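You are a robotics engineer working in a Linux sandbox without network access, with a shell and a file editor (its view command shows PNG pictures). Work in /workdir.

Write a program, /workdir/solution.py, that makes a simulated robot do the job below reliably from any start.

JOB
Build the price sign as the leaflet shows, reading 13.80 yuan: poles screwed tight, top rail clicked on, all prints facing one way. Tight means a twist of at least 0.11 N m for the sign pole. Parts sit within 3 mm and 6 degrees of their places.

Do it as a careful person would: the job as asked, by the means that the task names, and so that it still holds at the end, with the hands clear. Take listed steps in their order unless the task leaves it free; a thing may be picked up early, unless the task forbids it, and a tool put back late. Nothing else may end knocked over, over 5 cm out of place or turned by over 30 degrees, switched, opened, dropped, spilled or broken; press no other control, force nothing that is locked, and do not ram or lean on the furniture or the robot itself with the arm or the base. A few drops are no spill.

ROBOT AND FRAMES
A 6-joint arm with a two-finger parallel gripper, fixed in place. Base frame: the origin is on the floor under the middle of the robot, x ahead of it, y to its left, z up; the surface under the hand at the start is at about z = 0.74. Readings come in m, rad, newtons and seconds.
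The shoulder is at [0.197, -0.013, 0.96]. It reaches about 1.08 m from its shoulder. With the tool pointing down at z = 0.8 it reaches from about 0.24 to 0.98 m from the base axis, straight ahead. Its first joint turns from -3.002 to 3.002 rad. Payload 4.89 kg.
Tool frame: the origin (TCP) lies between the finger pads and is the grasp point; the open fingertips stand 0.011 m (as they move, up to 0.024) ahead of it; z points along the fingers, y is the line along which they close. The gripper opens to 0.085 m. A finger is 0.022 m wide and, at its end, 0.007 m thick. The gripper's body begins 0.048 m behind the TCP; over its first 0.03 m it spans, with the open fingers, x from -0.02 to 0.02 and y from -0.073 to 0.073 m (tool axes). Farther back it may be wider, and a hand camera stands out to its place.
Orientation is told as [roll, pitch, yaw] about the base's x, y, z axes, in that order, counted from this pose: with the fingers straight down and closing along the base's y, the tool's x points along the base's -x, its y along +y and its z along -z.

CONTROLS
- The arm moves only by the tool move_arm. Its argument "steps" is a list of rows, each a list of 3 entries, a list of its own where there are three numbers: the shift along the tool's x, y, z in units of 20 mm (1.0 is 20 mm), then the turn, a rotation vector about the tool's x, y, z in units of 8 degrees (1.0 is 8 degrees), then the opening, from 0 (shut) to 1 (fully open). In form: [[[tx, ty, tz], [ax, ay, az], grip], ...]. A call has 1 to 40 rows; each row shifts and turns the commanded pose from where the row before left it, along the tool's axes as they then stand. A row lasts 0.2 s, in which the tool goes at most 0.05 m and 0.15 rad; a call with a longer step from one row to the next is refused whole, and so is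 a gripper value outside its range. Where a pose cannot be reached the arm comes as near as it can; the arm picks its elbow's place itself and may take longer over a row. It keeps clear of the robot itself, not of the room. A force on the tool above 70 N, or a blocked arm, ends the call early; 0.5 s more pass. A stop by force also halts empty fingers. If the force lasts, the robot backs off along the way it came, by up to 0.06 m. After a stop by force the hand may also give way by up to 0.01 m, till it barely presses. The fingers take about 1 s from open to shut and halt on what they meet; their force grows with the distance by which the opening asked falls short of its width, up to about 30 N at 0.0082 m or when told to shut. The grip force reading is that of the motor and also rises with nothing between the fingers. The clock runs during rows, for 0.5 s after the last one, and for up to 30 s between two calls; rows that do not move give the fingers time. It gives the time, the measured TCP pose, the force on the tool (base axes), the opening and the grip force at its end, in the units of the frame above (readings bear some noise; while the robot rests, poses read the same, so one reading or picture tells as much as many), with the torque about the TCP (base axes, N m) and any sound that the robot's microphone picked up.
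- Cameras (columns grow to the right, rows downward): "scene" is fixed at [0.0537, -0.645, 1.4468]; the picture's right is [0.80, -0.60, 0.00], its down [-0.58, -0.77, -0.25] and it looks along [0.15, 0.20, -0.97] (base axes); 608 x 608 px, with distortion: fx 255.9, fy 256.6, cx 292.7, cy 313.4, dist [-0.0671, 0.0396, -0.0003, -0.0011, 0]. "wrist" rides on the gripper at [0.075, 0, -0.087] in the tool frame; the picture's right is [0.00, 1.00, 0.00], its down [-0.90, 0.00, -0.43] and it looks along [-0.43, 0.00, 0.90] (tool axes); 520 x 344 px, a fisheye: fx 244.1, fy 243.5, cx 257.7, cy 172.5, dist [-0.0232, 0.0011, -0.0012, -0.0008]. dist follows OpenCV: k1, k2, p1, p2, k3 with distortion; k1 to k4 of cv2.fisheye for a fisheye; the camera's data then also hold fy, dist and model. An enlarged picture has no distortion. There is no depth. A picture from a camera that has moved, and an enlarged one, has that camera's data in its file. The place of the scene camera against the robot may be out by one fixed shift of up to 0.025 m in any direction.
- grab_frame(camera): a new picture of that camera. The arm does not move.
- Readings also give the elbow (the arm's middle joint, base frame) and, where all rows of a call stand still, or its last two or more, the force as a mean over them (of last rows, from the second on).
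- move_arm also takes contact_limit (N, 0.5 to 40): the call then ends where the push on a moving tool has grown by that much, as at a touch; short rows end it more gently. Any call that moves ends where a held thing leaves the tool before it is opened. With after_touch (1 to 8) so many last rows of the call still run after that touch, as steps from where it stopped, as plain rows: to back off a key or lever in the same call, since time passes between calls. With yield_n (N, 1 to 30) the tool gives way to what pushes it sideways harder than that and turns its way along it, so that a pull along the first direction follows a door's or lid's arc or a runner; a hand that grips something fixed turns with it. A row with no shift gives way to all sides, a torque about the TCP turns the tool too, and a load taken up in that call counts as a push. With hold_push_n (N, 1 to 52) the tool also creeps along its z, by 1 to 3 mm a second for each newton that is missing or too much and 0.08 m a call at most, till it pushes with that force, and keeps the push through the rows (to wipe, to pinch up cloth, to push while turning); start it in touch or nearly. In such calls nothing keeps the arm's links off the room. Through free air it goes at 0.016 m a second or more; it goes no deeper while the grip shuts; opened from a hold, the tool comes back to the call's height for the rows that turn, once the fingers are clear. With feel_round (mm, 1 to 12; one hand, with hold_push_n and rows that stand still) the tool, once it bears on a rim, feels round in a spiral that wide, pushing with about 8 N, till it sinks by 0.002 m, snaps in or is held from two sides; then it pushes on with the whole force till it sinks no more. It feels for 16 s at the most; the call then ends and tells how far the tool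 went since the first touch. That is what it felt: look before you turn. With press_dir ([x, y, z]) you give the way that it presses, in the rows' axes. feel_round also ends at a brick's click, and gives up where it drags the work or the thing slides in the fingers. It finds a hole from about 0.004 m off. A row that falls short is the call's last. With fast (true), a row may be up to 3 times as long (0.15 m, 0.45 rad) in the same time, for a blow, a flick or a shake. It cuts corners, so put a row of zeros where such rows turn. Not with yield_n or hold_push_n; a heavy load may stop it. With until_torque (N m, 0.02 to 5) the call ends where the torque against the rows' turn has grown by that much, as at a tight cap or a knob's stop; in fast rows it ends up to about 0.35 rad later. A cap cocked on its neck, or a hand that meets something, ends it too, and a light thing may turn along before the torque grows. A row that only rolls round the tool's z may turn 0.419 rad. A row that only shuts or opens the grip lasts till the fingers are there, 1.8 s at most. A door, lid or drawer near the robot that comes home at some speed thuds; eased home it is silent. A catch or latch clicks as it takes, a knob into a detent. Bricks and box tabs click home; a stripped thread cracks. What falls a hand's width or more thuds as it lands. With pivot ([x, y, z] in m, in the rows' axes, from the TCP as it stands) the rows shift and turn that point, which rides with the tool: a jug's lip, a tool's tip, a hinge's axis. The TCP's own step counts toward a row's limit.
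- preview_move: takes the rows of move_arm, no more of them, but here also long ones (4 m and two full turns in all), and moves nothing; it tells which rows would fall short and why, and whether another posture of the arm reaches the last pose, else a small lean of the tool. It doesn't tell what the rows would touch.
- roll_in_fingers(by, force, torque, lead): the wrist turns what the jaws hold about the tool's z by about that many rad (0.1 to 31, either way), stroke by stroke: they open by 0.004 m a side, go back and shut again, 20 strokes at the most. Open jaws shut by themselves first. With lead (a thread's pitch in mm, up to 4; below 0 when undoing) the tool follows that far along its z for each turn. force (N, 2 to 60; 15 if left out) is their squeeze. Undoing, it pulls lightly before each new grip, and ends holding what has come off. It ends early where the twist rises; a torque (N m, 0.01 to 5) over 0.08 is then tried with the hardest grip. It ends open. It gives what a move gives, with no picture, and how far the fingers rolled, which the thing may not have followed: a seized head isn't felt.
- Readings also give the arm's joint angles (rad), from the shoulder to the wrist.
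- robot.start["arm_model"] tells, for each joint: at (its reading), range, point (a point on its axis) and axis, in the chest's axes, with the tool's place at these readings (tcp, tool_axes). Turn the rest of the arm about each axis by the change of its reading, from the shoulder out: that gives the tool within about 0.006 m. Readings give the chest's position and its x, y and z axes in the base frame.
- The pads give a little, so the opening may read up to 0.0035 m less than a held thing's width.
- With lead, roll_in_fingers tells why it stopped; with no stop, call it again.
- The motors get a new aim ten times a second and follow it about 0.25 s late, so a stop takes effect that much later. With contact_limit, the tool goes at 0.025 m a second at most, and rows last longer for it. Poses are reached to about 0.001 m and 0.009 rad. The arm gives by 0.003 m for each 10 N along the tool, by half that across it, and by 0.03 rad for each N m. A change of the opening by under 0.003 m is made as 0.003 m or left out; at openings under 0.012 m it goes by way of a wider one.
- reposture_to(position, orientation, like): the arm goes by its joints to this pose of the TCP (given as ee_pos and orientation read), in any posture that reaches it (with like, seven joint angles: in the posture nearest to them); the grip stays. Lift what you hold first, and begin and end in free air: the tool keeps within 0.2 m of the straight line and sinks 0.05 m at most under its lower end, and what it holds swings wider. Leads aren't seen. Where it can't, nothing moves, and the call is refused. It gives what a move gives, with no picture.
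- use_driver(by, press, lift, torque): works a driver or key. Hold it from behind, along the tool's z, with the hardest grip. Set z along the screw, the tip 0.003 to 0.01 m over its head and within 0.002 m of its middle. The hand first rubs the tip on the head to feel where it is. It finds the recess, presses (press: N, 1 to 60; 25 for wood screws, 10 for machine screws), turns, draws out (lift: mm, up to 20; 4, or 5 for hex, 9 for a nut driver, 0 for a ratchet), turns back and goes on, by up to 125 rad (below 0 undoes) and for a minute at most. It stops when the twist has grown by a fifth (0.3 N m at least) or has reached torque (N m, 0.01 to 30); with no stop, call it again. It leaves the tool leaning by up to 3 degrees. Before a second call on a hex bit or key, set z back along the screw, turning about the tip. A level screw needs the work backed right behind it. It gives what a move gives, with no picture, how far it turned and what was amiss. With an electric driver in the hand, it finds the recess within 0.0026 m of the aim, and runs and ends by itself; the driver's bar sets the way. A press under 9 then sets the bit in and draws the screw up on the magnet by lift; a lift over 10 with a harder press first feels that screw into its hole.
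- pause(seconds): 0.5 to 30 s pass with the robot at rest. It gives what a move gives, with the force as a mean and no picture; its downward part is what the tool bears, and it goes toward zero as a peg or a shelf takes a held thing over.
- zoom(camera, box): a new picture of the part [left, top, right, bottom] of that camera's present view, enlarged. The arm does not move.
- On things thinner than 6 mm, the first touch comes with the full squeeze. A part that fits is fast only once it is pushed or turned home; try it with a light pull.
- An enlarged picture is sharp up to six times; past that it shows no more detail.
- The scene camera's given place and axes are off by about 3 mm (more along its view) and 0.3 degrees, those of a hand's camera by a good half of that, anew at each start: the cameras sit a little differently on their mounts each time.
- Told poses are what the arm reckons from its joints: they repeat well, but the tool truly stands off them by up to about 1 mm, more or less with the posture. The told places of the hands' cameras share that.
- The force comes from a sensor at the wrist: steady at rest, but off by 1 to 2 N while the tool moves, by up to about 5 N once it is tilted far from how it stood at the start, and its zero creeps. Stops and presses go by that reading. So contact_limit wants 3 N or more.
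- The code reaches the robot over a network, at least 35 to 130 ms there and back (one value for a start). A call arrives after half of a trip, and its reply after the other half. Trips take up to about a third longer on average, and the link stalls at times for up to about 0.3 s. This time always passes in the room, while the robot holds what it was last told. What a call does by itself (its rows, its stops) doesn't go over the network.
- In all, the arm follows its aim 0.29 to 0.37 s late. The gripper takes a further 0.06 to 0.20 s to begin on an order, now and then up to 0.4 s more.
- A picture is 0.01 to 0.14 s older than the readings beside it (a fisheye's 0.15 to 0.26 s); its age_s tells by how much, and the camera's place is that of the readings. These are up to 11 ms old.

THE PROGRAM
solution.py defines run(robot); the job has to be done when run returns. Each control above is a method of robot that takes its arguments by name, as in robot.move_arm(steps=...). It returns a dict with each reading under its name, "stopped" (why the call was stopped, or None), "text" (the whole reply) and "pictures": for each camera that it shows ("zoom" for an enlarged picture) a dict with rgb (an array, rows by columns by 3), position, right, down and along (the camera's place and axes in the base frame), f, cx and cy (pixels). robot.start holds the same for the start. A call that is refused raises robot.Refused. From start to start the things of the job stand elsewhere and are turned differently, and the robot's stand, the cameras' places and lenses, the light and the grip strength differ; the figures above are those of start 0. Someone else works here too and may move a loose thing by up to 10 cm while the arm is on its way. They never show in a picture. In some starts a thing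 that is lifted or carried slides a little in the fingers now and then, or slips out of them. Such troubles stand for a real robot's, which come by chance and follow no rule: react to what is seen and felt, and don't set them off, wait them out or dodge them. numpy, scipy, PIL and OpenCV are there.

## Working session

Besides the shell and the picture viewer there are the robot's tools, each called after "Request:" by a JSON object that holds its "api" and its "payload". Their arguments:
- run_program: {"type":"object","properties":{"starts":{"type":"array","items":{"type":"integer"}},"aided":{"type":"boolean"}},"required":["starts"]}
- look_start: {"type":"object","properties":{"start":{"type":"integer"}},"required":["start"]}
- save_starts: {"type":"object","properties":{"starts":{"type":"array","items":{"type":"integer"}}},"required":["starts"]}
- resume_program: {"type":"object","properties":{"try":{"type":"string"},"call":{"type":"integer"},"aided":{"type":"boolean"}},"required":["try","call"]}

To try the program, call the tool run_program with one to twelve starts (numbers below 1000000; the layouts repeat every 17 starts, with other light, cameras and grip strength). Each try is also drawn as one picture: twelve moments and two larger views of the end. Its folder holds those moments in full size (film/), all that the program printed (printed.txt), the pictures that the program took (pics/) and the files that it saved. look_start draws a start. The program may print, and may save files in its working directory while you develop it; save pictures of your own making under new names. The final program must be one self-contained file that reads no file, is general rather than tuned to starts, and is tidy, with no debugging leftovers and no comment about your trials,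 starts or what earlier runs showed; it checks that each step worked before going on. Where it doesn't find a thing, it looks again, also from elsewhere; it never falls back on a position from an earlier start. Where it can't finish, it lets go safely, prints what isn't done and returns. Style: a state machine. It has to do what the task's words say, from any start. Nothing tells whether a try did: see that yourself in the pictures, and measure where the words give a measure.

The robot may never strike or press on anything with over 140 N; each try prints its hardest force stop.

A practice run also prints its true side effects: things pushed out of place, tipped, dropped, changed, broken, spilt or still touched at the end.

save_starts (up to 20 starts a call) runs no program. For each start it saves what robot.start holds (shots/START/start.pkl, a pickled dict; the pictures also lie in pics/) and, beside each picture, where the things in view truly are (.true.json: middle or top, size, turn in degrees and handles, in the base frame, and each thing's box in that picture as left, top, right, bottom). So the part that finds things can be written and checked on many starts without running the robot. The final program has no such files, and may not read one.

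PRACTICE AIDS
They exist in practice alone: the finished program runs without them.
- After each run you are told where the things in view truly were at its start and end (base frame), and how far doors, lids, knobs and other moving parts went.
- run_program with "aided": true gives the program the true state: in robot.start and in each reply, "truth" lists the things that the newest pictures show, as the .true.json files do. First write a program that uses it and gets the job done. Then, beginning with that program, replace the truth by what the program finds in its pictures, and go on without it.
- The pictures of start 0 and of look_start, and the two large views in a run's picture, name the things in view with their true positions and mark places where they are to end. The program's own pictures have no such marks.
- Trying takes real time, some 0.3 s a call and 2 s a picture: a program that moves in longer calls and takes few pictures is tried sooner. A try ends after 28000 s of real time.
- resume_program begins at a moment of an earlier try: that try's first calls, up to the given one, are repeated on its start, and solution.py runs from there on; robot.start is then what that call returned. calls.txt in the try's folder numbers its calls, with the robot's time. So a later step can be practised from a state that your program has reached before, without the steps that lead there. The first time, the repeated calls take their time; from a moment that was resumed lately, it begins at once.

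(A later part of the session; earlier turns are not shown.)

```bash
cd /workdir && cat src/d_vision.py src/e_world.py
```

```text
# ---------------------------------------------------------------- pictures

def rise(x, a, b):
    return np.clip((x - a) / (b - a), 0, 1)


def chroma(rgb):
    """Red and blue against green, as logarithms."""
    log = np.log(rgb + 6.0)
    return log[..., 0] - log[..., 1], log[..., 2] - log[..., 1]


def fill(mask, shape, pixels):
    """Paint a shape into a mask, given the pixels of its hull points."""
    for piece in np.split(np.round(pixels * 8).astype(np.int32), shape.hulls[1]):
        piece = piece[piece[:, 0] > -7e4]
        if len(piece) > 2:
            cv2.fillConvexPoly(mask, cv2.convexHull(piece), 1, cv2.LINE_4, 3)
    return mask


class Camera:
    """What has been learnt about the camera: the correction to its told pose and the table's tint."""

    def __init__(self):
        self.fix = np.eye(4)
        self.tint = np.zeros(2)


class View:
    """One picture with its geometry. hand is the gripper as it stood, for what it hides."""

    def __init__(self, picture, camera):
        self.camera = camera
        self.tool, self.gap, self.hand, self.load = None, None, [], []
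        self.rgb = picture["rgb"]
        self.smooth = cv2.GaussianBlur(self.rgb.astype(np.float32), (0, 0), 0.8)
        u, _, vt = np.linalg.svd(np.column_stack([picture[k] for k in ("right", "down", "along")]))
        self.told = pose(u @ vt, picture["position"])
        self.focal = np.array([picture["f"], picture.get("fy", picture["f"])])
        self.centre = np.array([picture["cx"], picture["cy"]])
        self.fisheye = picture["dist"] if picture.get("model") == "fisheye" else None
        self.size = np.array(self.rgb.shape[1::-1])

    @property
    def pose(self):
        return self.told @ self.camera.fix

    def project(self, pts):
        return self.pixels(apply(inv(self.pose), pts))

    def pixels(self, c):
        """Pixels of points given in the camera's own axes; far outside for what it cannot see."""
        xy = c[..., :2] / np.maximum(c[..., 2:], 1e-6)
        r = np.linalg.norm(xy, axis=-1, keepdims=True) + 1e-9
        if self.fisheye is not None:
            a, k = np.arctan(r), self.fisheye
            xy = xy * a * (1 + k[0] * a ** 2 + k[1] * a ** 4 + k[2] * a ** 6 + k[3] * a ** 8) / r
        limit = 8000 / self.focal[0] if self.fisheye is None else 1.75
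        return np.where((c[..., 2:] > 1e-3) & (r < limit), xy * self.focal + self.centre, -1e4)

    def within(self, uv, rim=0):
        return np.all((uv >= rim) & (uv <= self.size - 1 - rim), -1)

    def colours(self, uv):
        uv = np.ascontiguousarray(uv, np.float32)
        return cv2.remap(self.smooth, uv, None, cv2.INTER_LINEAR, borderMode=cv2.BORDER_REPLICATE)

    def cover(self, things, grow=2):
        """The pixels that these things and the hand take up."""
        mask = np.zeros(self.size[::-1], np.uint8)
        for thing in list(things) + self.hand + self.load:
            fill(mask, thing.shape, self.project(apply(thing.T, thing.shape.hulls[0])))
        return cv2.dilate(mask, np.ones((2 * grow + 1,) * 2, np.uint8))

    def brightness(self):
        """How bright the table is in this picture."""
        rgb = self.smooth[::4, ::4]
        bare = self.likeness(rgb, "table") > 0.8
        return float(np.percentile(rgb[..., 1][bare], 60) if bare.mean() > 0.02 else np.median(rgb[..., 1]))

    def glare(self):
        """How much each pixel outshines the table round it."""
        small = self.smooth[::4, ::4]
        bare = self.bareness(small) * (small[..., 1] < 250) + 1e-3
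        table = cv2.GaussianBlur(bare * small[..., 1], (0, 0), 12) / cv2.GaussianBlur(bare, (0, 0), 12)
        return rise(self.smooth[..., 1] / cv2.resize(table, tuple(self.size)), 1.15, 1.3)

    def bareness(self, rgb):
        """How much these pixels look like the table outside deep shadow."""
        return self.likeness(rgb, "table") * rise(rgb[..., 1] / self.brightness, 0.3, 0.55)

    def likeness(self, rgb, colour):
        """How much these pixels look like a colour, from 0 to 1, judged against the table's tint."""
        red, blue = chroma(rgb)
        red, blue = red - self.camera.tint[0], blue - self.camera.tint[1]
        if colour == "red":
            return rise(red + 0.5 * blue, 0.45, 0.8)
        if colour == "orange":
            return rise(red, 0.52, 0.68) * rise(-blue - 0.6 * red, 0.0, 0.25)
        if colour == "yellow":
            return rise(-blue - 2.2 * red, 0.1, 0.4) * rise(-blue, 0.4, 0.7)
        if colour == "wood":
            return rise(-blue, 0.3, 0.42) * rise(-blue - 2.2 * red, 0.4, 0.1) * rise(red, 0.68, 0.52)
        if colour == "table":
            return rise(np.hypot(red, blue), 0.11, 0.05)
        return rise(red - blue, 0.06, 0.16) * rise(red, 0.36, 0.26) * rise(-blue, 0.5, 0.38)


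class Thing:
    """A shape at a pose."""

    def __init__(self, shape, T):
        self.shape, self.T = shape, T

    def cast(self, eye, rays):
        R = self.T[:3, :3]
        return self.shape.cast((eye - self.T[:3, 3]) @ R, rays @ R)

    @property
    def middle(self):
        return apply(self.T, self.shape.middle)


class Edges:
    """The edges of a thing that a view should show, and the search for them in the picture."""

    OUTLINE, CREASE, RIM = range(3)

    def __init__(self, thing, view, others=()):
        self.view, self.colour, self.shiny = view, thing.shape.colour, thing.shape is POLE
        eye = view.pose[:3, 3]
        sharp, p, t, rim = thing.shape.edges(apply(inv(thing.T), eye))
        w, t = apply(thing.T, sharp), t @ thing.T[:3, :3].T
        dist = np.linalg.norm(w - eye, axis=1)
        ray = (w - eye) / dist[:, None]
        side = np.cross(t, ray)
        size = np.linalg.norm(side, axis=1)
        keep = view.within(view.project(w), 4) & (size > 0.2)
        keep[keep] = thing.cast(eye, ray[keep])[0] > dist[keep] - 2.0 * MM
        p, w, rim, dist, ray, side = (a[keep] for a in (p, w, rim, dist, ray, side / np.maximum(size, 1e-9)[:, None]))
        n = len(p)
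        aside = (w + side * (0.8 * MM * np.array([1, -1]))[:, None, None]).reshape(-1, 3) - eye
        aside /= np.linalg.norm(aside, axis=1, keepdims=True)
        depth, normal = thing.cast(eye, aside)
        depth, normal = depth.reshape(2, n), normal.reshape(2, n, 3)
        hit = np.isfinite(depth)
        outline = hit[0] != hit[1]
        jump = np.abs(np.diff(np.where(hit, depth, 0), axis=0))[0] > 6 * MM
        crease = hit[0] & hit[1] & (jump | (np.sum(normal[0] * normal[1], 1) < 0.6))
        side = side * np.where(hit[0] & ~hit[1], -1.0, 1.0)[:, None]
        keep = outline | crease | rim
        near = w + side * 1.5 * MM - eye
        near /= np.linalg.norm(near, axis=1, keepdims=True)
        for other in list(others) + view.hand + view.load:
            to = other.middle - eye
            if n and np.linalg.norm(to - ray * (ray @ to)[:, None], axis=1).min() < other.shape.radius + 3 * MM:
                behind = other.cast(eye, near)[0]
                keep &= (behind > dist - 0.5 * MM) & (other.cast(eye, ray)[0] > dist - 0.5 * MM)
                if other.shape.colour == self.colour != "grey":
                    keep &= ~(outline & np.isfinite(behind))
        self.local, self.side = p[keep], side[keep]
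        self.kind = np.where(rim, self.RIM, np.where(outline, self.OUTLINE, self.CREASE))[keep]

    def trace(self, T, reach, use):
        """Look across some edges, within reach (m). Gives pixels, normals, offsets, slopes and how sure each peak is."""
        view, kind, side = self.view, self.kind[use], self.side[use]
        w = apply(T, self.local[use])
        uv = view.project(w)
        ray = w - view.pose[:3, 3]
        tangent = view.project(w + 0.1 * MM * np.cross(ray / np.linalg.norm(ray, axis=1, keepdims=True), side)) - uv
        tangent /= np.maximum(np.linalg.norm(tangent, axis=1, keepdims=True), 1e-9)
        normal = tangent[:, ::-1] * (1, -1)
        out = np.sum((view.project(w + MM * side) - uv) * normal, 1)
        normal *= np.where(out < 0, -1, 1)[:, None]
        scale = float(np.median(np.abs(out))) / MM
        span = max(2.0, reach * scale)
        pad = int(np.clip(0.7 * MM * scale, 2, 4))
        s = np.arange(-int(span) - pad - 3, int(span) + pad + 4)
        line = uv[:, None] + s[None, :, None] * normal[:, None]
        wide = float(np.clip(0.6 * MM * scale, 0.7, 3))
        rgb = sum(view.colours(line + k * wide * tangent[:, None]) for k in (-1, 0, 1)) / 3
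        change = np.zeros(rgb.shape)
        change[:, 1:-1] = rgb[:, 2:] - rgb[:, :-2]
        slope = contrast = np.linalg.norm(change, axis=2)
        grey = self.colour == "grey"
        like = 1 - view.bareness(rgb) if grey else view.likeness(rgb, self.colour)
        if self.shiny:
            sudden = change - (np.roll(change, 3, 1) + np.roll(change, -3, 1)) / 2
            sharp = np.linalg.norm(sudden, axis=2) * (np.sum(sudden * change, 2) > 0)
            slope, contrast = sharp, sharp * np.minimum(1, sharp / (slope + 1e-6))
            like = 1 - view.likeness(rgb, "table")
        inner, outer = np.roll(like, pad, 1), np.roll(like, -pad, 1)
        border = np.clip(1.6 * (inner - outer), 0.4 if grey else 0, 1)
        sure = np.clip(contrast / (np.linalg.norm(rgb, axis=2) + 30) / 0.06, 0, 1)
        sure *= np.where((kind == self.OUTLINE)[:, None], border, 1.0 if grey else np.maximum(inner, outer))
        sure *= 0.75 + 0.25 * slope / (slope.max(1, keepdims=True) + 1e-6)
        sure *= (slope >= np.roll(slope, 1, 1)) & (slope > np.roll(slope, -1, 1)) & (np.abs(s) <= span) & view.within(line)
        return uv, normal, s, span, slope, sure

    def search(self, T, reach, creases):
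        """Find each edge within reach (m). Gives local points, found pixels, pixel normals, weights, kinds."""
        use = np.ones(len(self.kind), bool) if creases else self.kind == self.OUTLINE
        if not use.any():
            return np.zeros((0, 3)), np.zeros((0, 2)), np.zeros((0, 2)), np.zeros(0), np.zeros(0, int)
        uv, normal, s, span, slope, sure = self.trace(T, reach, use)
        score = sure * np.exp(-0.6 * (s / span) ** 2)
        i, k = np.arange(len(uv)), np.clip(score.argmax(1), 1, len(s) - 2)
        a, b, c = slope[i, k - 1], slope[i, k], slope[i, k + 1]
        offset = s[k] + np.clip(0.5 * (a - c) / np.minimum(a - 2 * b + c, -1e-6), -0.5, 0.5)
        weight = np.where(score[i, k] > 0.2, sure[i, k], 0) * np.where(self.kind[use] == self.CREASE, 0.3, 1.0)
        return self.local[use], uv + offset[:, None] * normal, normal, weight, self.kind[use]


class PadEdges(Edges):
    """The edges of the two finger pads, in tool axes."""

    def __init__(self, view):
        self.view, self.colour, self.shiny = view, "grey", False
        g, tip = view.gap / 2 / MM, finger_tip(view.gap) / MM
        w, back, thick, skin, r = 11, tip - 37.4, 6.5, 1.5, 5.25
        eye = apply(inv(view.tool), view.pose[:3, 3]) / MM
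        out = unit([tip - r - eye[2], 0, eye[0] - w + r]) * r + (w - r, 0, tip - r)
        lines = [((-w, g, back + 2), (-w, g, tip - r - 2), (0, -1, 0), 10, self.OUTLINE),
                 ((r + 1 - w, g, tip), (w - r - 1, g, tip), (0, -1, 1), 6, self.OUTLINE),
                 ((out[0], g + 1, out[2]), (out[0], g + thick - 1, out[2]), (1, 0, 1), 8, self.OUTLINE),
                 ((w, g + thick, tip - 11), (w, g + thick, tip - r - 1), (0, 1, 0), 4, self.OUTLINE),
                 ((-w, g + 0.6, back), (-w, g + skin - 0.6, back), (-1, 0, -1), 5, self.OUTLINE),
                 ((w, g + skin + 1, back), (w, g + thick - 1, back), (1, 0, -1), 8, self.CREASE),
                 ((w, g + skin, back + 2), (w, g + skin, tip - r - 2), (0, 1, 0), 12, self.CREASE),
                 ((w, g + thick, back + 2), (w, g + thick, tip - 16), (0, 1, 0), 8, self.CREASE)]
        rows = [(p * flip * MM, unit(np.subtract(b, a)) * flip, np.multiply(n, flip), kind)
                for flip in ((1, 1, 1), (1, -1, 1)) for a, b, n, count, kind in lines
                for p in np.linspace(a, b, count)]
        self.local, along, outward, self.kind = map(np.array, zip(*rows))
        side = np.cross(along, self.local - eye * MM)
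        side *= (np.sign(np.sum(side * outward, 1)) / np.linalg.norm(side, axis=1))[:, None]
        self.side = side @ view.tool[:3, :3].T


def calibrate(views):
    """Correct the camera's told pose from pictures of the fingers. Gives the share of their outline that fits."""
    camera, prior = views[0].camera, np.diag(np.repeat((1.7 * MM, 0.003), 3) ** -2)
    for reach in np.array((5, 5, 3, 2, 1.2, 0.7, 0.5, 0.5)) * MM:
        matches = [PadEdges(v).search(v.tool, reach, reach < MM) for v in views]
        for _ in range(4):
            H, g, good = prior, -prior @ untwist(camera.fix), []
            for view, match in zip(views, matches):
                r, _, J, scale = residuals(view, view.tool, match)
                w = edge_weights(r, scale, np.sqrt(match[3]), reach) * (4 if reach < MM else 1)
                H, g = H + (J.T * w) @ J, g + (J.T * w) @ r
                good += list(((match[3] > 0) & (np.abs(r) < 0.3 * MM))[match[4] == Edges.OUTLINE])
            camera.fix = camera.fix @ twist(np.linalg.solve(H, g))
    return float(np.mean(good))


def residuals(view, T, match):
    """Misfit of matched edges in m, with its derivatives for a twist of the thing and one of the camera."""
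    p, found, normal = match[:3]
    to_cam = inv(view.pose) @ T
    c = apply(to_cam, p)
    uv = view.pixels(c)
    grad = np.stack([np.sum((view.pixels(c + 1e-5 * e) - uv) * normal, 1) / 1e-5 for e in np.eye(3)], 1)
    scale = np.maximum(np.linalg.norm(grad, axis=1), 1e-6)
    grad /= scale[:, None]
    local = grad @ to_cam[:3, :3]
    return (np.sum((found - uv) * normal, 1) / scale, np.hstack([local, np.cross(p, local)]),
            -np.hstack([grad, np.cross(c, grad)]), scale)


def twist(x):
    return pose(turn(x[3:]), x[:3])


def untwist(T):
    return np.concatenate([T[:3, 3], turn_vector(T[:3, :3])])


class Fit:
    """The pose at which a shape's edges agree best with some views, and how well they do.

    give is the expected error of the guess, as three shifts and three turns in the axes of the pose about.
    """

    def __init__(self, shape, guess, views, give, about=None, others=(), reach=6 * MM):
        self.shape, self.T, self.views, self.guess = shape, guess, views, guess
        frame = np.eye(4) if about is None else inv(about) @ guess
        R, p = frame[:3, :3], frame[:3, 3]
        change = np.block([[R, np.cross(p, R.T).T], [np.zeros((3, 3)), R]])
        self.prior = change.T @ np.diag(np.array(give, float) ** -2) @ change
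        for reach in (reach, 0.5 * reach):
            self._scan([Edges(Thing(shape, self.T), view, others) for view in views], reach)
        for reach in (1.4 * MM, 0.9 * MM, 0.9 * MM):
            self.matches = [Edges(Thing(shape, self.T), view, others).search(self.T, reach, True) for view in views]
            for _ in range(4):
                self._improve(reach)
        r, J, _, scale = map(np.concatenate, zip(*(residuals(v, self.T, m) for v, m in zip(views, self.matches))))
        weight, kind = (np.concatenate([match[k] for match in self.matches]) for k in (3, 4))
        near, outline = (weight > 0) & (np.abs(r) < 0.45 * MM + 0.8 / scale), kind == Edges.OUTLINE
        self.count, self.expected = int(np.sum(near & outline)), int(np.sum(outline))
        self.share = self.count / max(self.expected, 1)
        self.merit = self.share + 0.5 * np.sum(near & ~outline) / max(np.sum(~outline), 1)
        telling = self._telling(J) * np.where(outline, 1, 0.5)
        self.firm = float(telling @ near / (telling.sum() + 1e-9))

    def _telling(self, J):
        """For each edge, how much it tells that the others do not."""
        return np.sum(J @ np.linalg.inv(J.T @ J / max(len(J), 1) / MM ** 2 + self.prior) * J, 1)

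    def _scan(self, edges, reach):
        """Move to the pose within reach at which the edges best meet peaks, by ever finer random trials.

        Edges that tell what few others tell count for more, and a pose that sinks into the table for less.
        """
        traces = []
        for seen in edges:
            use = np.arange(len(seen.kind))[::len(seen.kind) // 200 + 1]
            if len(use):
                uv, normal, _, _, _, sure = seen.trace(self.T, reach, use)
                _, J, _, scale = residuals(seen.view, self.T, (seen.local[use], uv, normal))
                sure = sure * np.where(seen.kind[use] == Edges.CREASE, 0.3, 1.0)[:, None]
                traces.append((J, scale, np.pad(sure, ((0, 0), (40, 40)))))
        if not traces:
            return
        J = np.vstack([trace[0] for trace in traces])
        shares = np.split(self._telling(J), np.cumsum([len(trace[0]) for trace in traces])[:-1])
        hull, up = self.shape.hulls[0], self.T[2, :3]
        lifts, above = np.hstack([np.tile(up, (len(hull), 1)), np.cross(hull, up)]), apply(self.T, hull)[:, 2] - TABLE
        rng, off, best = np.random.default_rng(0), untwist(inv(self.guess) @ self.T), np.zeros((1, 6))
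        for step, blur in np.array([(0.45, 0.25), (0.2, 0.16), (0.1, 0.1), (0.05, 0.07), (0.03, 0.05)]) * reach:
            spread = np.linalg.inv(self.prior * (0.45 * reach / step) ** 2 + J.T @ J / len(J) / step ** 2)
            steps = rng.normal(size=(1200, 6)) @ np.linalg.cholesky(spread).T
            trials = np.vstack([best, best[rng.integers(len(best), size=len(steps))] + steps])
            score = 0.05 * np.minimum((trials @ lifts.T + above).min(1) / MM + 1.5, 0)
            score -= 0.004 * np.sum((trials + off) @ self.prior * (trials + off), 1)
            for (Jv, scale, sure), share in zip(traces, shares):
                width = 0.7 + blur * np.median(scale)
                near = np.max([np.roll(sure, k, 1) * math.exp(-0.5 * (k / width) ** 2)
                               for k in range(-int(2 * width), int(2 * width) + 1)], 0)
                column = np.rint(Jv @ trials.T * scale[:, None]).astype(int) + near.shape[1] // 2
                score += share @ np.take_along_axis(near, np.clip(column, 0, near.shape[1] - 1), 1) / sum(map(sum, shares))
            best = trials[np.argsort(-score)[:40]]
        self.T = self.T @ twist(best[0])

    def _improve(self, reach):
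        H, g = self.prior, -self.prior @ untwist(inv(self.guess) @ self.T)
        for view, match in zip(self.views, self.matches):
            r, J, _, scale = residuals(view, self.T, match)
            w = edge_weights(r, scale, match[3], reach)
            H, g = H + (J.T * w) @ J, g + (J.T * w) @ r
        self.T = self.T @ twist(np.linalg.solve(H, g))


def edge_weights(r, scale, weight, reach):
    noise = 0.25 * MM + 0.5 / scale
    return weight / noise ** 2 / (1 + (r / (0.25 * reach + 0.3 / scale)) ** 2) ** 2


# ---------------------------------------------------------------- what stands where, and paths round it

def box_distance(pts, lo, hi):
    """Least distance from the points to the boxes; below zero inside."""
    d = np.maximum(lo[None] - pts[:, None], pts[:, None] - hi[None])
    return float((np.sqrt(np.sum(np.maximum(d, 0) ** 2, 2)) + np.minimum(d.max(2), 0)).min())


def segment_distance(pts, a, b):
    s = np.clip((pts - a) @ (b - a) / ((b - a) @ (b - a)), 0, 1)
    return float(np.linalg.norm(pts - a - s[:, None] * (b - a), axis=1).min())


def hidden(eye, pts, things, by=4 * MM):
    """Which of the points the things hide from an eye."""
    rays = pts - eye
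    dist = np.linalg.norm(rays, axis=1)
    rays /= dist[:, None]
    hit = np.zeros(len(pts), bool)
    for thing in things:
        to = thing.middle - eye
        if np.linalg.norm(to - rays * (rays @ to)[:, None], axis=1).min() < thing.shape.radius:
            hit |= thing.cast(eye, rays)[0] < dist - by
    return hit


class Obstacles:
    """A snapshot of the things, the table and the walls, for asking how much room the arm has."""

    FAR = 0.04

    def __init__(self, kin, things, walls):
        self.kin, self.things, self.walls = kin, things, walls
        pts = np.vstack([apply(t.T, t.shape.skin) for t in things] + [np.zeros((1, 3))])
        self.pts, self.tree = pts, cKDTree(pts)

    def near(self, centre, radius):
        return self.pts[self.tree.query_ball_point(centre, radius + self.FAR)]

    def bounds(self, pts, radius=0.0, table=True):
        room = pts[:, 2].min() - TABLE if table else self.FAR + radius
        for normal, offset in self.walls:
            room = min(room, offset - (pts @ normal).max())
        return room - radius

    def blocks(self, T, lo, hi, table=True):
        """Room round boxes that stand at a pose."""
        room = min(self.FAR, self.bounds(apply(T, box_corners(lo, hi)), table=table))
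        a, b = lo.min(0), hi.max(0)
        pts = apply(inv(T), self.near(apply(T, (a + b) / 2), np.linalg.norm(b - a) / 2))
        pts = pts[np.all((pts > a - room) & (pts < b + room), 1)] if room > 0 else pts[:0]
        return min(room, box_distance(pts, lo, hi)) if len(pts) else room

    def arm(self, q):
        """Room round the links and the camera."""
        elbow, first, second, third, T = self.kin.chain(q)
        z, link, left = T[:3, 2], unit(third - second), unit(second - first)
        room = self.blocks(T, *HAND_CAMERA)
        for a, b, r in ((third + 0.1 * z, third - 0.02 * z, 0.042), (third, second - 0.025 * link, 0.043),
                        (second, first - 0.025 * left, 0.045), (first, elbow, 0.046)):
            room = min(room, self.bounds(np.array([a, b]), r))
            pts = self.near((a + b) / 2, np.linalg.norm(b - a) / 2 + r)
            if len(pts):
                room = min(room, segment_distance(pts, a, b) - r)
        return room

    def hand(self, T, gap):
        return self.blocks(T, *hand_shape(round(gap / MM)).blocks)

    def room(self, q, gap, load=None):
        """Room round arm, hand and load; load is a thing whose pose is given in tool axes."""
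        T = self.kin.tool(q)
        room = min(self.arm(q), self.hand(T, gap))
        return room if load is None else min(room, self.blocks(T @ load.T, *load.shape.blocks))

    def sweep(self, A, B, gap, load):
        """The least room round hand and load on a short straight move, its start left out."""
        n = int(apart(A, B)[0] / 0.004) + 1
        tools = [between(A, B, (i + 1) / n) for i in range(n)]
        return min(min(self.hand(T, gap), self.blocks(T @ load.T, *load.shape.blocks, table=False)) for T in tools)

    def posture(self, T, slack=0.0):
        """Joint angles for a pose that the arm takes with ease, else None."""
        q = self.kin.joints(T)
        if q is None or q[2] < 0.3 + 2 * slack or not 0.4 + slack < q[4] < 2.52 - slack:
            return None
        if np.any(q < self.kin.limits[:, 0] + 0.06 + slack) or np.any(q > self.kin.limits[:, 1] - 0.06 - slack):
            return None
        return q if q[2] < 2.7 and -0.2 < q[3] < 4.4 else None

    def straight(self, A, B, slack=0.0):
        """Postures along a straight move, or None if the arm cannot follow it."""
        d, a = apart(A, B)
        n = int(max(d / 0.03, a / 0.25)) + 1
        qs = [self.posture(between(A, B, i / n), slack) for i in range(n + 1)]
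        if any(q is None for q in qs) or np.abs(np.diff(qs, axis=0)).max() > 0.8:
            return None
        return qs

    def routes(self, start, goal, gap, load=None):
        """Lists of postures from start to goal, between which the joints may turn evenly without meeting anything."""
        ends = [self.room(q, gap, load) for q in (start, goal)]
        tools = [self.kin.tool(q) for q in (start, goal)]

        def raised(k, up, back, aside):
            T = tools[k]
            inward = -unit((T[:3, 3] - self.kin.origin) * (1, 1, 0))
            q = self.posture(shifted(T, up * EZ + back * inward + aside * np.cross(EZ, inward)))
            return q if q is not None and abs(q[5] - (start, goal)[k][5]) < 1.5 else None

        def clear(a, b, margin, slope):
            d, angle = apart(self.kin.tool(a), self.kin.tool(b))
            n = int(max(d / 0.02, np.abs(b - a).max() / 0.12) * (1 if slope > 0.1 else 2)) + 1
            for i in sorted(range(1, n + 1), key=lambda i: -(i & -i)):
                q = a + (b - a) * i / n
                T = self.kin.tool(q)
                need = margin
                for k in (0, 1):
                    d, angle = apart(T, tools[k])
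                    need = min(need, ends[k] - max(MM, 0.3 * ends[k] * (slope < 0.1)) + slope * (d + 0.1 * angle))
                if self.room(q, gap, load) < need:
                    return False
            return True

        lifts = [(0, 0, 0), (0.04, 0, 0), (0.04, 0.04, 0), (0.09, 0, 0), (0.09, 0.06, 0), (0.04, -0.12, 0), (0.15, 0.05, 0),
                 (0.15, 0.14, 0), (0.09, -0.22, 0), (0.22, 0.12, 0), (0.22, 0.25, 0), (0.3, 0.3, 0)]
        odd = np.random.default_rng(0).uniform((0.02, -0.2, -0.18), (0.3, 0.3, 0.18), (24, 3)).tolist()
        for margin, slope, shifts in ((0.03, 0.2, lifts), (0.012, 0.2, lifts), (0.009, 0.04, lifts + odd)):
            if clear(start, goal, margin, slope):
                yield [goal]
            ways = [[], []]
            for k, q in enumerate((start, goal)):
                for shift in shifts:
                    via = raised(k, *shift) if any(shift) else q
                    if via is not None and (via is q or clear(q, via, margin, slope)):
                        ways[k].append((np.abs(shift).sum(), via))
            for (m, a), (n, b) in sorted(itertools.product(*ways), key=lambda w: w[0][0] + w[1][0])[:400]:
                if m + n > 0 and clear(a, b, margin, slope):
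                    yield [a, b, goal]
```

```bash
cd /workdir && cat src/c_parts.py src/h_zsearch.py src/g_eyes.py
```

```text
# Every part has x along the sign, its printed side towards -y, and its origin under its middle.
TABLE = 0.74
PRICE = "Y1380"
STUDS = (-70, 70)
SLOTS = (-87.1, -46.1, -5.1, 46.1, 87.1)
POCKETS = [(x, -40) for x in (-81, -27, 27, 81)] + [(x, 40) for x in (-54, 0, 54)]


def frame_shape():
    boxes = [(-122, 122, -14, 14, 0, 15.6, 0.3), (-108, 108, 4.5, 8.6, 15.6, 55.6, 0.8)]
    for s in (-1, 1):
        boxes += [(*sorted((s * 108.1, s * 122)), -7.9, 7.9, 15.6, 75.6, 0.3),
                  (*sorted((s * 102.4, s * 108.1)), -7.4, -4.5, 15.6, 55.6, 0.8),
                  (*sorted((s * 105.7, s * 108.1)), -4.5, 4.5, 15.6, 55.6, 0.8)]
    for x, web, lip in ((-66.6, 2, 5.1), (-25.6, 2, 5.1), (20.5, 7, 10.1), (66.6, 2, 5.1)):
        boxes += [(x - web, x + web, -4.5, 4.5, 15.6, 55.6, 0.8), (x - lip, x + lip, -7.4, -4.5, 15.6, 55.6, 0.8)]
    return Shape("red", boxes, [(x, 0, 3.5, 75.6, 84, 1.5) for x in (-115, 115)])


def rail_shape():
    boxes = [(-122, 122, -11, 11, 0, 10.8, 0.3), (-106.5, 63, 2.6, 6.1, 10.8, 23.8, 0.8),
             (-106.5, 63, -6.1, -2.6, 10.8, 23.8, 0.8), (-106.5, -102.5, -2.6, 2.6, 10.8, 23.8, 0.8),
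             (59, 63, -2.6, 2.6, 10.8, 23.8, 0.8)]
    return Shape("red", boxes, [(92, 0, 9, 10.8, 30.7, 0.3)],
                 [(92, 0, 5.1, 30.7), (-115, 0, 4.1, 10.8), (115, 0, 4.1, 10.8)])


def star_shape():
    a, r = np.arange(24) * math.pi / 12, np.tile((31, 23), 12)
    return Shape("orange", rods=[(0, 0, 4, 0, 36, 0.5)], step=2,
                 plate=(np.column_stack([r * np.cos(a), 57.8 + r * np.sin(a)]), 2))


def stacked(below, above, z):
    """Two shapes as one, the second standing z (mm) higher."""
    heights = {"boxes": (0, 0, 0, 0, z, z, 0), "rods": (0, 0, 0, z, z, 0), "rings": (0, 0, 0, z)}
    return Shape(below.colour, **{kind: np.vstack([getattr(below, kind) / MM, getattr(above, kind) / MM + lift])
                                  for kind, lift in heights.items()})


def pocket(x, y, long, wide, top):
    return [(x - long - 4, x + long + 4, y + s * (wide + 1.5) - 1.5, y + s * (wide + 1.5) + 1.5, 12, top, 0.8)
            for s in (-1, 1)] + [(x + s * (long + 2) - 2, x + s * (long + 2) + 2, y - wide, y + wide, 12, top, 0.8)
                                 for s in (-1, 1)]


@functools.lru_cache(maxsize=None)
def hand_shape(gap_mm):
    """The gripper with its camera, in tool axes."""
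    g, tip = gap_mm / 2, finger_tip(gap_mm * MM) / MM
    steps = [(6.8, g, g + 7, tip - 1.3, tip), (9.3, g, g + 7, tip - 3.8, tip - 1.3),
             (11, g, g + 7, tip - 38, tip - 3.8), (9, g + 7, g + 13, tip - 40, tip - 9),
             (15, g, g + 34, tip - 58, tip - 38), (20, 0.7 * g, max(g + 34, 0.6 * g + 50), tip - 75, tip - 56),
             (20, 0, 0.3 * g + 63, -105, -48)]
    boxes = [(-x, x, *sorted((s * y0, s * y1)), z0, z1, 0) for x, y0, y1, z0, z1 in steps for s in (-1, 1)]
    boxes += [(-38, 38, -38, 38, -150, -78, 0), (-58, -38, -18, 18, -127, -80, 0)]
    return Shape("hand", boxes, step=30)


def finger_tip(gap):
    """How far the fingertips stand ahead of the TCP at an opening."""
    return math.sqrt(0.0575 ** 2 - (gap / 2 - 0.0055) ** 2) - 0.033


BASE = Shape("grey", [(-105, 105, -45, 45, 0, 12, 2.0)], [(x, 0, 4, 12, 24, 1.7) for x in STUDS], dim=8)
STAND = Shape("grey", [(-105, 105, -45, 45, 0, 12, 2.0)],
              [rod for x in STUDS for rod in ((x, 0, 10.8, 12, 82, 0.3), (x, 0, 4.1, 82, 96, 1.0))], dim=8)
POLE = Shape("grey", rods=[(0, 0, 10.8, 0, 70, 0.3), (0, 0, 4.1, 70, 84, 1.0)], rings=[(0, 0, 10.8, 15)], step=2)
FRAME = frame_shape()
TILE = Shape("yellow", [(-18, 18, -4, 4, 0, 58, 1.0)], step=2)
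RAIL = rail_shape()
CLOSED_FRAME = stacked(FRAME, RAIL, 75.6)
CARD = Shape("grey", [(-80, 80, -2, 2, 0, 60, 0.2)])
STAR = star_shape()
TILE_HOLDER = Shape("wood", [(-115, 115, -60, 60, 0, 12, 1.0)]
                    + [b for x, y in POCKETS for b in pocket(x, y, 19.5, 5.5, 28)])
CARD_HOLDER = Shape("wood", [(-135, 135, -45, 45, 0, 12, 1.0)] + pocket(-40, 25, 81.5, 3.5, 24),
                    [(90, -12, 10.5, 12, 32, 0.5), (-100, -23, 3.5, 12, 22, 0.5), (-30, -23, 3.5, 12, 22, 0.5)])
LEAFLET = Shape("paper", [(-212, 212, -99 + 0.5 * z, 99 - 0.18 * z, z, z + 19, 0) for z in range(0, 266, 19)], step=10)
HAND_CAMERA = (np.array([[0.036, -0.016, -0.135]]), np.array([[0.104, 0.016, -0.08]]))

# What the holders carry: name, shape, place, depth of the pocket.
KITS = {TILE_HOLDER: [("tile", TILE, (x, y, 12), 16) for x, y in POCKETS],
        CARD_HOLDER: [("name card", CARD, (-40, 25, 12), 12), ("starburst", STAR, (90, -12, 12), 20)]}
MOVED = (POLE, FRAME, TILE, RAIL, CARD, STAR)
INVENTORY = [("leaflet", LEAFLET), ("tile holder", TILE_HOLDER), ("card holder", CARD_HOLDER), ("frame", FRAME),
             ("top rail", RAIL), ("base", BASE), ("pole", POLE), ("pole", POLE)]


# ---------------------------------------------------------------- searching

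class Evidence:
    """How much each pixel of some views speaks for (up to 1) or against (down to -1) a thing of one colour.

    The leaflet shows all colours: it is left out, with a rim of so many pixels (below zero to see its very foot).
    """

    def __init__(self, views, colour, others, table, rim=9):
        self.views, self.maps, self.known = views, [], []
        for view in views:
            bare = view.bareness(view.smooth)
            like = 1 - bare if colour == "paper" else view.likeness(view.smooth, colour)
            if colour == "grey":
                glare = view.glare * (1 - np.maximum(view.likeness(view.smooth, "wood"), view.likeness(view.smooth, "yellow")))
                like, bare = np.maximum(like, glare), bare * (1 - glare)
            if colour in ("grey", "paper", "wood"):
                like = cv2.morphologyEx(like * table.backs(view), cv2.MORPH_OPEN, np.ones((5, 5), np.uint8))
            alike = [o for o in others if colour in (o.shape.colour, "paper")]
            explained = view.cover(alike, 3)
            for base in (o for o in alike if o.shape is BASE):
                top = view.cover([base], 0) > view.cover([o for o in alike if o is not base], 3)
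                if top.any():
                    explained[top & (view.smooth[..., 1] > 1.5 * np.median(view.smooth[top, 1]))] = 0
            leaflet = view.cover([o for o in others if o.shape is LEAFLET], max(rim, 0))
            explained |= cv2.erode(leaflet, np.ones((1 - 2 * min(rim, 0),) * 2, np.uint8))
            known = (1 - view.cover([], 3)).astype(np.float32)
            against = bare + 0.25 * (1 - like) * (1 - bare) * table.backs(view)
            self.maps.append(cv2.blur(known * (like * (1 - explained) - against), (3, 3)).astype(np.float32))
            self.known.append(known)

    def at(self, pts):
        """The mean evidence at points, over the views that show them."""
        total, count = 0, 0.3
        for view, evidence, known in zip(self.views, self.maps, self.known):
            uv = view.project(pts.reshape(len(pts), -1, 3)).astype(np.float32)
            total = total + cv2.remap(evidence, uv, None, cv2.INTER_LINEAR)
            count = count + cv2.remap(known, uv, None, cv2.INTER_LINEAR)
        return (total / count).reshape(pts.shape[:-1])

    def overlap(self, shape, T):
        """The evidence within a shape's silhouettes, and how many pixels they have."""
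        pts, total, area = apply(T, shape.hulls[0]), 0.0, 1e-9
        for view, evidence, known in zip(self.views, self.maps, self.known):
            uv = view.project(pts)
            seen = uv[uv[:, 0] > -9e3]
            if len(seen):
                lo, hi = (np.clip(a, 0, view.size).astype(int) for a in (seen.min(0), seen.max(0) + 2))
                if np.all(hi > lo):
                    mask = fill(np.zeros((hi - lo)[::-1], np.uint8), shape, uv - lo) > 0
                    total += evidence[lo[1]:hi[1], lo[0]:hi[0]][mask].sum()
                    area += known[lo[1]:hi[1], lo[0]:hi[0]][mask].sum()
        return total, area

    def polish(self, shape, T, loose):
        """Shift and turn a pose while its overlap grows; a loose thing may also rise and lean."""
        best = self.overlap(shape, T)[0]
        for step in np.array((1, 0.5, 0.25)) * max(4 * MM, shape.radius / 15):
            for _ in range(8):
                before = best
                for k, sign in itertools.product(range(6) if loose else (0, 1, 5), (1, -1)):
                    x = sign * step * np.eye(6)[k] / np.repeat((1, shape.radius), 3)
                    about = pose(None, apply(T, shape.middle))
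                    trial = about @ twist(x) @ inv(about) @ T
                    score = self.overlap(shape, trial)[0]
                    if score > best and (not loose or apply(trial, shape.hulls[0])[:, 2].min() > TABLE - 3 * MM):
                        best, T = score, trial
                if best == before:
                    break
        return T

    def search(self, shape, lo, hi, loose=False):
        """Likely poses of a shape between two corners, best first, each with the share of it that the evidence fills."""
        cell = max(4 * MM, shape.radius / 25)
        rim = int(2 * shape.radius / cell) + 2
        lo, hi = np.array([lo[0], lo[1], TABLE]), np.array([hi[0], hi[1], TABLE + min(2 * shape.radius, 0.27)])
        hi[2] = TABLE + 0.2 if loose else min(hi[2], TABLE + shape.high[2] + cell)
        volume = self.at(np.stack(np.meshgrid(*map(np.arange, lo, hi, [cell] * 3), indexing="ij"), -1))
        seeds = np.argwhere(volume > 0.25)
        volume = np.pad(volume, rim, constant_values=-0.3)
        strides = np.array(volume.strides) // volume.itemsize
        pts = shape.skin[np.random.default_rng(0).permutation(len(shape.skin))[:90]]
        anchor = pts[np.linalg.norm(pts - shape.middle, axis=1).argmin()]
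        found = []
        for R in attitudes(shape, loose):
            height = -((shape.hulls[0] - anchor) @ R[2]).min()
            rise_by = seeds[:, 2] * cell - height
            at = seeds[(rise_by >= -cell / 2) & (loose | (rise_by < cell / 2))]
            if len(at):
                offsets = np.round((pts - anchor) @ R.T / cell).astype(int) @ strides
                scores = volume.ravel()[((at + rim) @ strides)[:, None] + offsets].mean(1) - 0.002 * at[:, 2]
                for _ in range(2):
                    k = scores.argmax()
                    p = lo + at[k] * cell
                    p[2] = max(p[2], TABLE + height) if loose else TABLE + height
                    found.append((scores[k], pose(R, p - R @ anchor)))
                    scores[np.linalg.norm(at - at[k], axis=1) * cell < shape.radius] = -1
        found = [T for score, T in sorted(found, key=lambda f: -f[0])[:150] if score > 0]
        found = distinct(shape, sorted(found, key=lambda T: -self.overlap(shape, T)[0]), 8)
        found = sorted((self.polish(shape, T, loose) for T in found), key=lambda T: -self.overlap(shape, T)[0])
        return [(T, np.divide(*self.overlap(shape, T))) for T in distinct(shape, found, 5)]


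def attitudes(shape, loose):
    """The ways in which a shape may stand, lie or, if loose, lean."""
    rolls, pitches = {POLE: (90, 0), FRAME: (0, 96, -96), RAIL: (0, 90, -90)}.get(shape, (0,)), (0,)
    if shape in (TILE, CARD, STAR):
        rolls = (0, 90)
    if loose:
        rolls = (0, 25, 50, 70, 90, 110) if shape is POLE else (0, 30, -30, 60, -60, 90, -90)
        pitches = (0, 25, -25, 55, -55, 90, -90) if shape in (TILE, STAR) else (0,) if shape is POLE else (0, 10, -10)
    count = 60 if shape.radius > 0.07 else 24
    return [turn(EZ * k * 2 * math.pi / count) @ turn(EX * roll * DEG) @ turn(EY * pitch * DEG)
            for roll in rolls for pitch in pitches for k in range(1 if shape is POLE and roll == 0 else count)]


def distinct(shape, poses, most):
    """The first few poses that differ from each other in more than their symmetry."""
    kept = []
    for T in poses:
        if len(kept) < most and all(misplaced(shape, U, T)[0] > 0.25 * shape.radius or
                                    misplaced(shape, U, T)[1] > 20 * DEG for U in kept):
            kept.append(T)
    return kept


def flipped(shape, T, axis):
    return T @ pose(None, shape.middle) @ pose(turn(axis * math.pi)) @ pose(None, -shape.middle)


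def lookalikes(shape, T):
    """The poses at which a shape has the same outline as at T."""
    turns = {TILE: (EX, EY, EZ), CARD: (EX, EY, EZ), STAR: (EZ,), BASE: (EZ,), STAND: (EZ,)}.get(shape, ())
    return [T] + [flipped(shape, T, axis) for axis in turns]


def rivals(shape, T):
    """The poses at which a shape's outline is only nearly the same as at T."""
    if shape is POLE:
        return [flipped(shape, T, EX) @ pose(p=EZ * shift * MM) for shift in (0, 14)]
    return [flipped(shape, T, EZ)] if shape in (FRAME, RAIL) else []


def misplaced(shape, A, B):
    """Distance and angle between two poses of a shape, as far as its outline shows them."""
    distance = float(np.linalg.norm(apply(A, shape.middle) - apply(B, shape.middle)))
    if shape is POLE:
        return distance, math.acos(min(1.0, max(-1.0, A[:3, 2] @ B[:3, 2])))
    return distance, min(apart(A, T)[1] for T in lookalikes(shape, B))


# ---------------------------------------------------------------- looking

class Eyes:
    """The wrist camera, and the choice of places from which it looks."""

    def __init__(self, arm):
        self.arm, self.robot = arm, arm.robot
        self.camera = Camera()
        self.lens = View(self.robot.start["pictures"]["wrist"], self.camera)
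        self.mounts, self.phase = [], 0.0
        self.mount = inv(arm.pose) @ self.lens.told

    def _view(self, picture):
        view = View(picture, self.camera)
        if len(self.mounts) < 8:
            self.mounts.append(inv(self.arm.pose) @ view.told)
            self.mount = between(self.mount, self.mounts[-1], 1 / len(self.mounts))
        view.tool, view.gap = view.told @ inv(self.mount), self.arm.gap
        self.arm.aim = between(self.arm.aim, view.tool, 0.6)
        view.hand = [Thing(hand_shape(round(view.gap / MM)), view.tool)]
        if self.arm.load is not None:
            view.load = [Thing(self.arm.load.shape, view.tool @ self.arm.load.T)]
        return view

    def wide(self):
        self.arm.settle()
        return self._view(self.robot.grab_frame(camera="wrist")["pictures"]["wrist"])

    def close(self, pts, margin=0.01):
        """An enlarged picture of the space round some points."""
        self.arm.settle()
        pts = (np.atleast_2d(pts)[:, None] + margin * np.vstack([np.eye(3), -np.eye(3)])).reshape(-1, 3)
        c = apply(inv(self.arm.pose @ self.mount), pts)
        c[:, 2] = np.maximum(c[:, 2], 0.6 * np.linalg.norm(c[:, :2], axis=1))
        uv = np.clip(self.lens.pixels(c), 0, self.lens.size)
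        lo = np.minimum(np.floor(uv.min(0)), self.lens.size - 20)
        hi = np.maximum(np.ceil(uv.max(0)), lo + 20)
        return self._view(self.robot.zoom(camera="wrist", box=[int(v) for v in (*lo, *hi)])["pictures"]["zoom"])

    def stances(self, obstacles, pts, distance, lean, unlike=(), but=(), side=None):
        """Postures from which the wrist camera sees the points, best first.

        lean is the wanted angle from the vertical and side, if given, the wanted heading from the points.
        The choice of headings is turned a little each time, so that a second look is never the same as the first.
        """
        self.phase = (self.phase + 0.382) % 1
        centre = (pts.min(0) + pts.max(0)) / 2
        now = self.arm.joints
        sight = pose(turn(EY * -14 * DEG), self.mount[:3, 3])
        found = []
        for tilt, count in ((0, 1), (18, 6), (33, 10), (47, 12), (60, 12)):
            for az in (np.arange(count) + self.phase) * 2 * math.pi / count:
                out = level(az) * math.sin(tilt * DEG) + EZ * math.cos(tilt * DEG)
                cost = abs(tilt * DEG - lean) * 4
                if side is not None:
                    cost += 3 * abs(wrap(az - side)) if tilt else 6
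                for view in unlike:
                    cost += 5 * math.exp(-np.linalg.norm(unit(view.pose[:3, 3] - centre) - out) / 0.35)
                for spin in np.arange(8) * math.pi / 4:
                    T = pose(axes(-out, level(az + spin)), centre + out * distance) @ inv(sight)
                    q = obstacles.posture(T, 0.1)
                    if q is not None:
                        same = sum(math.exp(-apart(T, view.tool)[1] / 0.7) for view in unlike)
                        found.append((cost + 2 * same + 0.45 * np.abs(q - now) @ (2, 1, 1, 1, 1, 0.6), T, q))
        heap = [(cost, i, False) for i, (cost, _, _) in enumerate(found)]
        heapq.heapify(heap)
        while heap:
            cost, i, checked = heapq.heappop(heap)
            _, T, q = found[i]
            if checked:
                yield q
            elif obstacles.room(q, self.arm.gap, self.arm.load) > 0.03:
                screens = [thing for thing in obstacles.things if thing not in but]
                screens.append(Thing(hand_shape(round(self.arm.gap / MM)), T))
                heapq.heappush(heap, (cost + 12 * hidden((T @ sight)[:3, 3], pts, screens).mean(), i, True))
```

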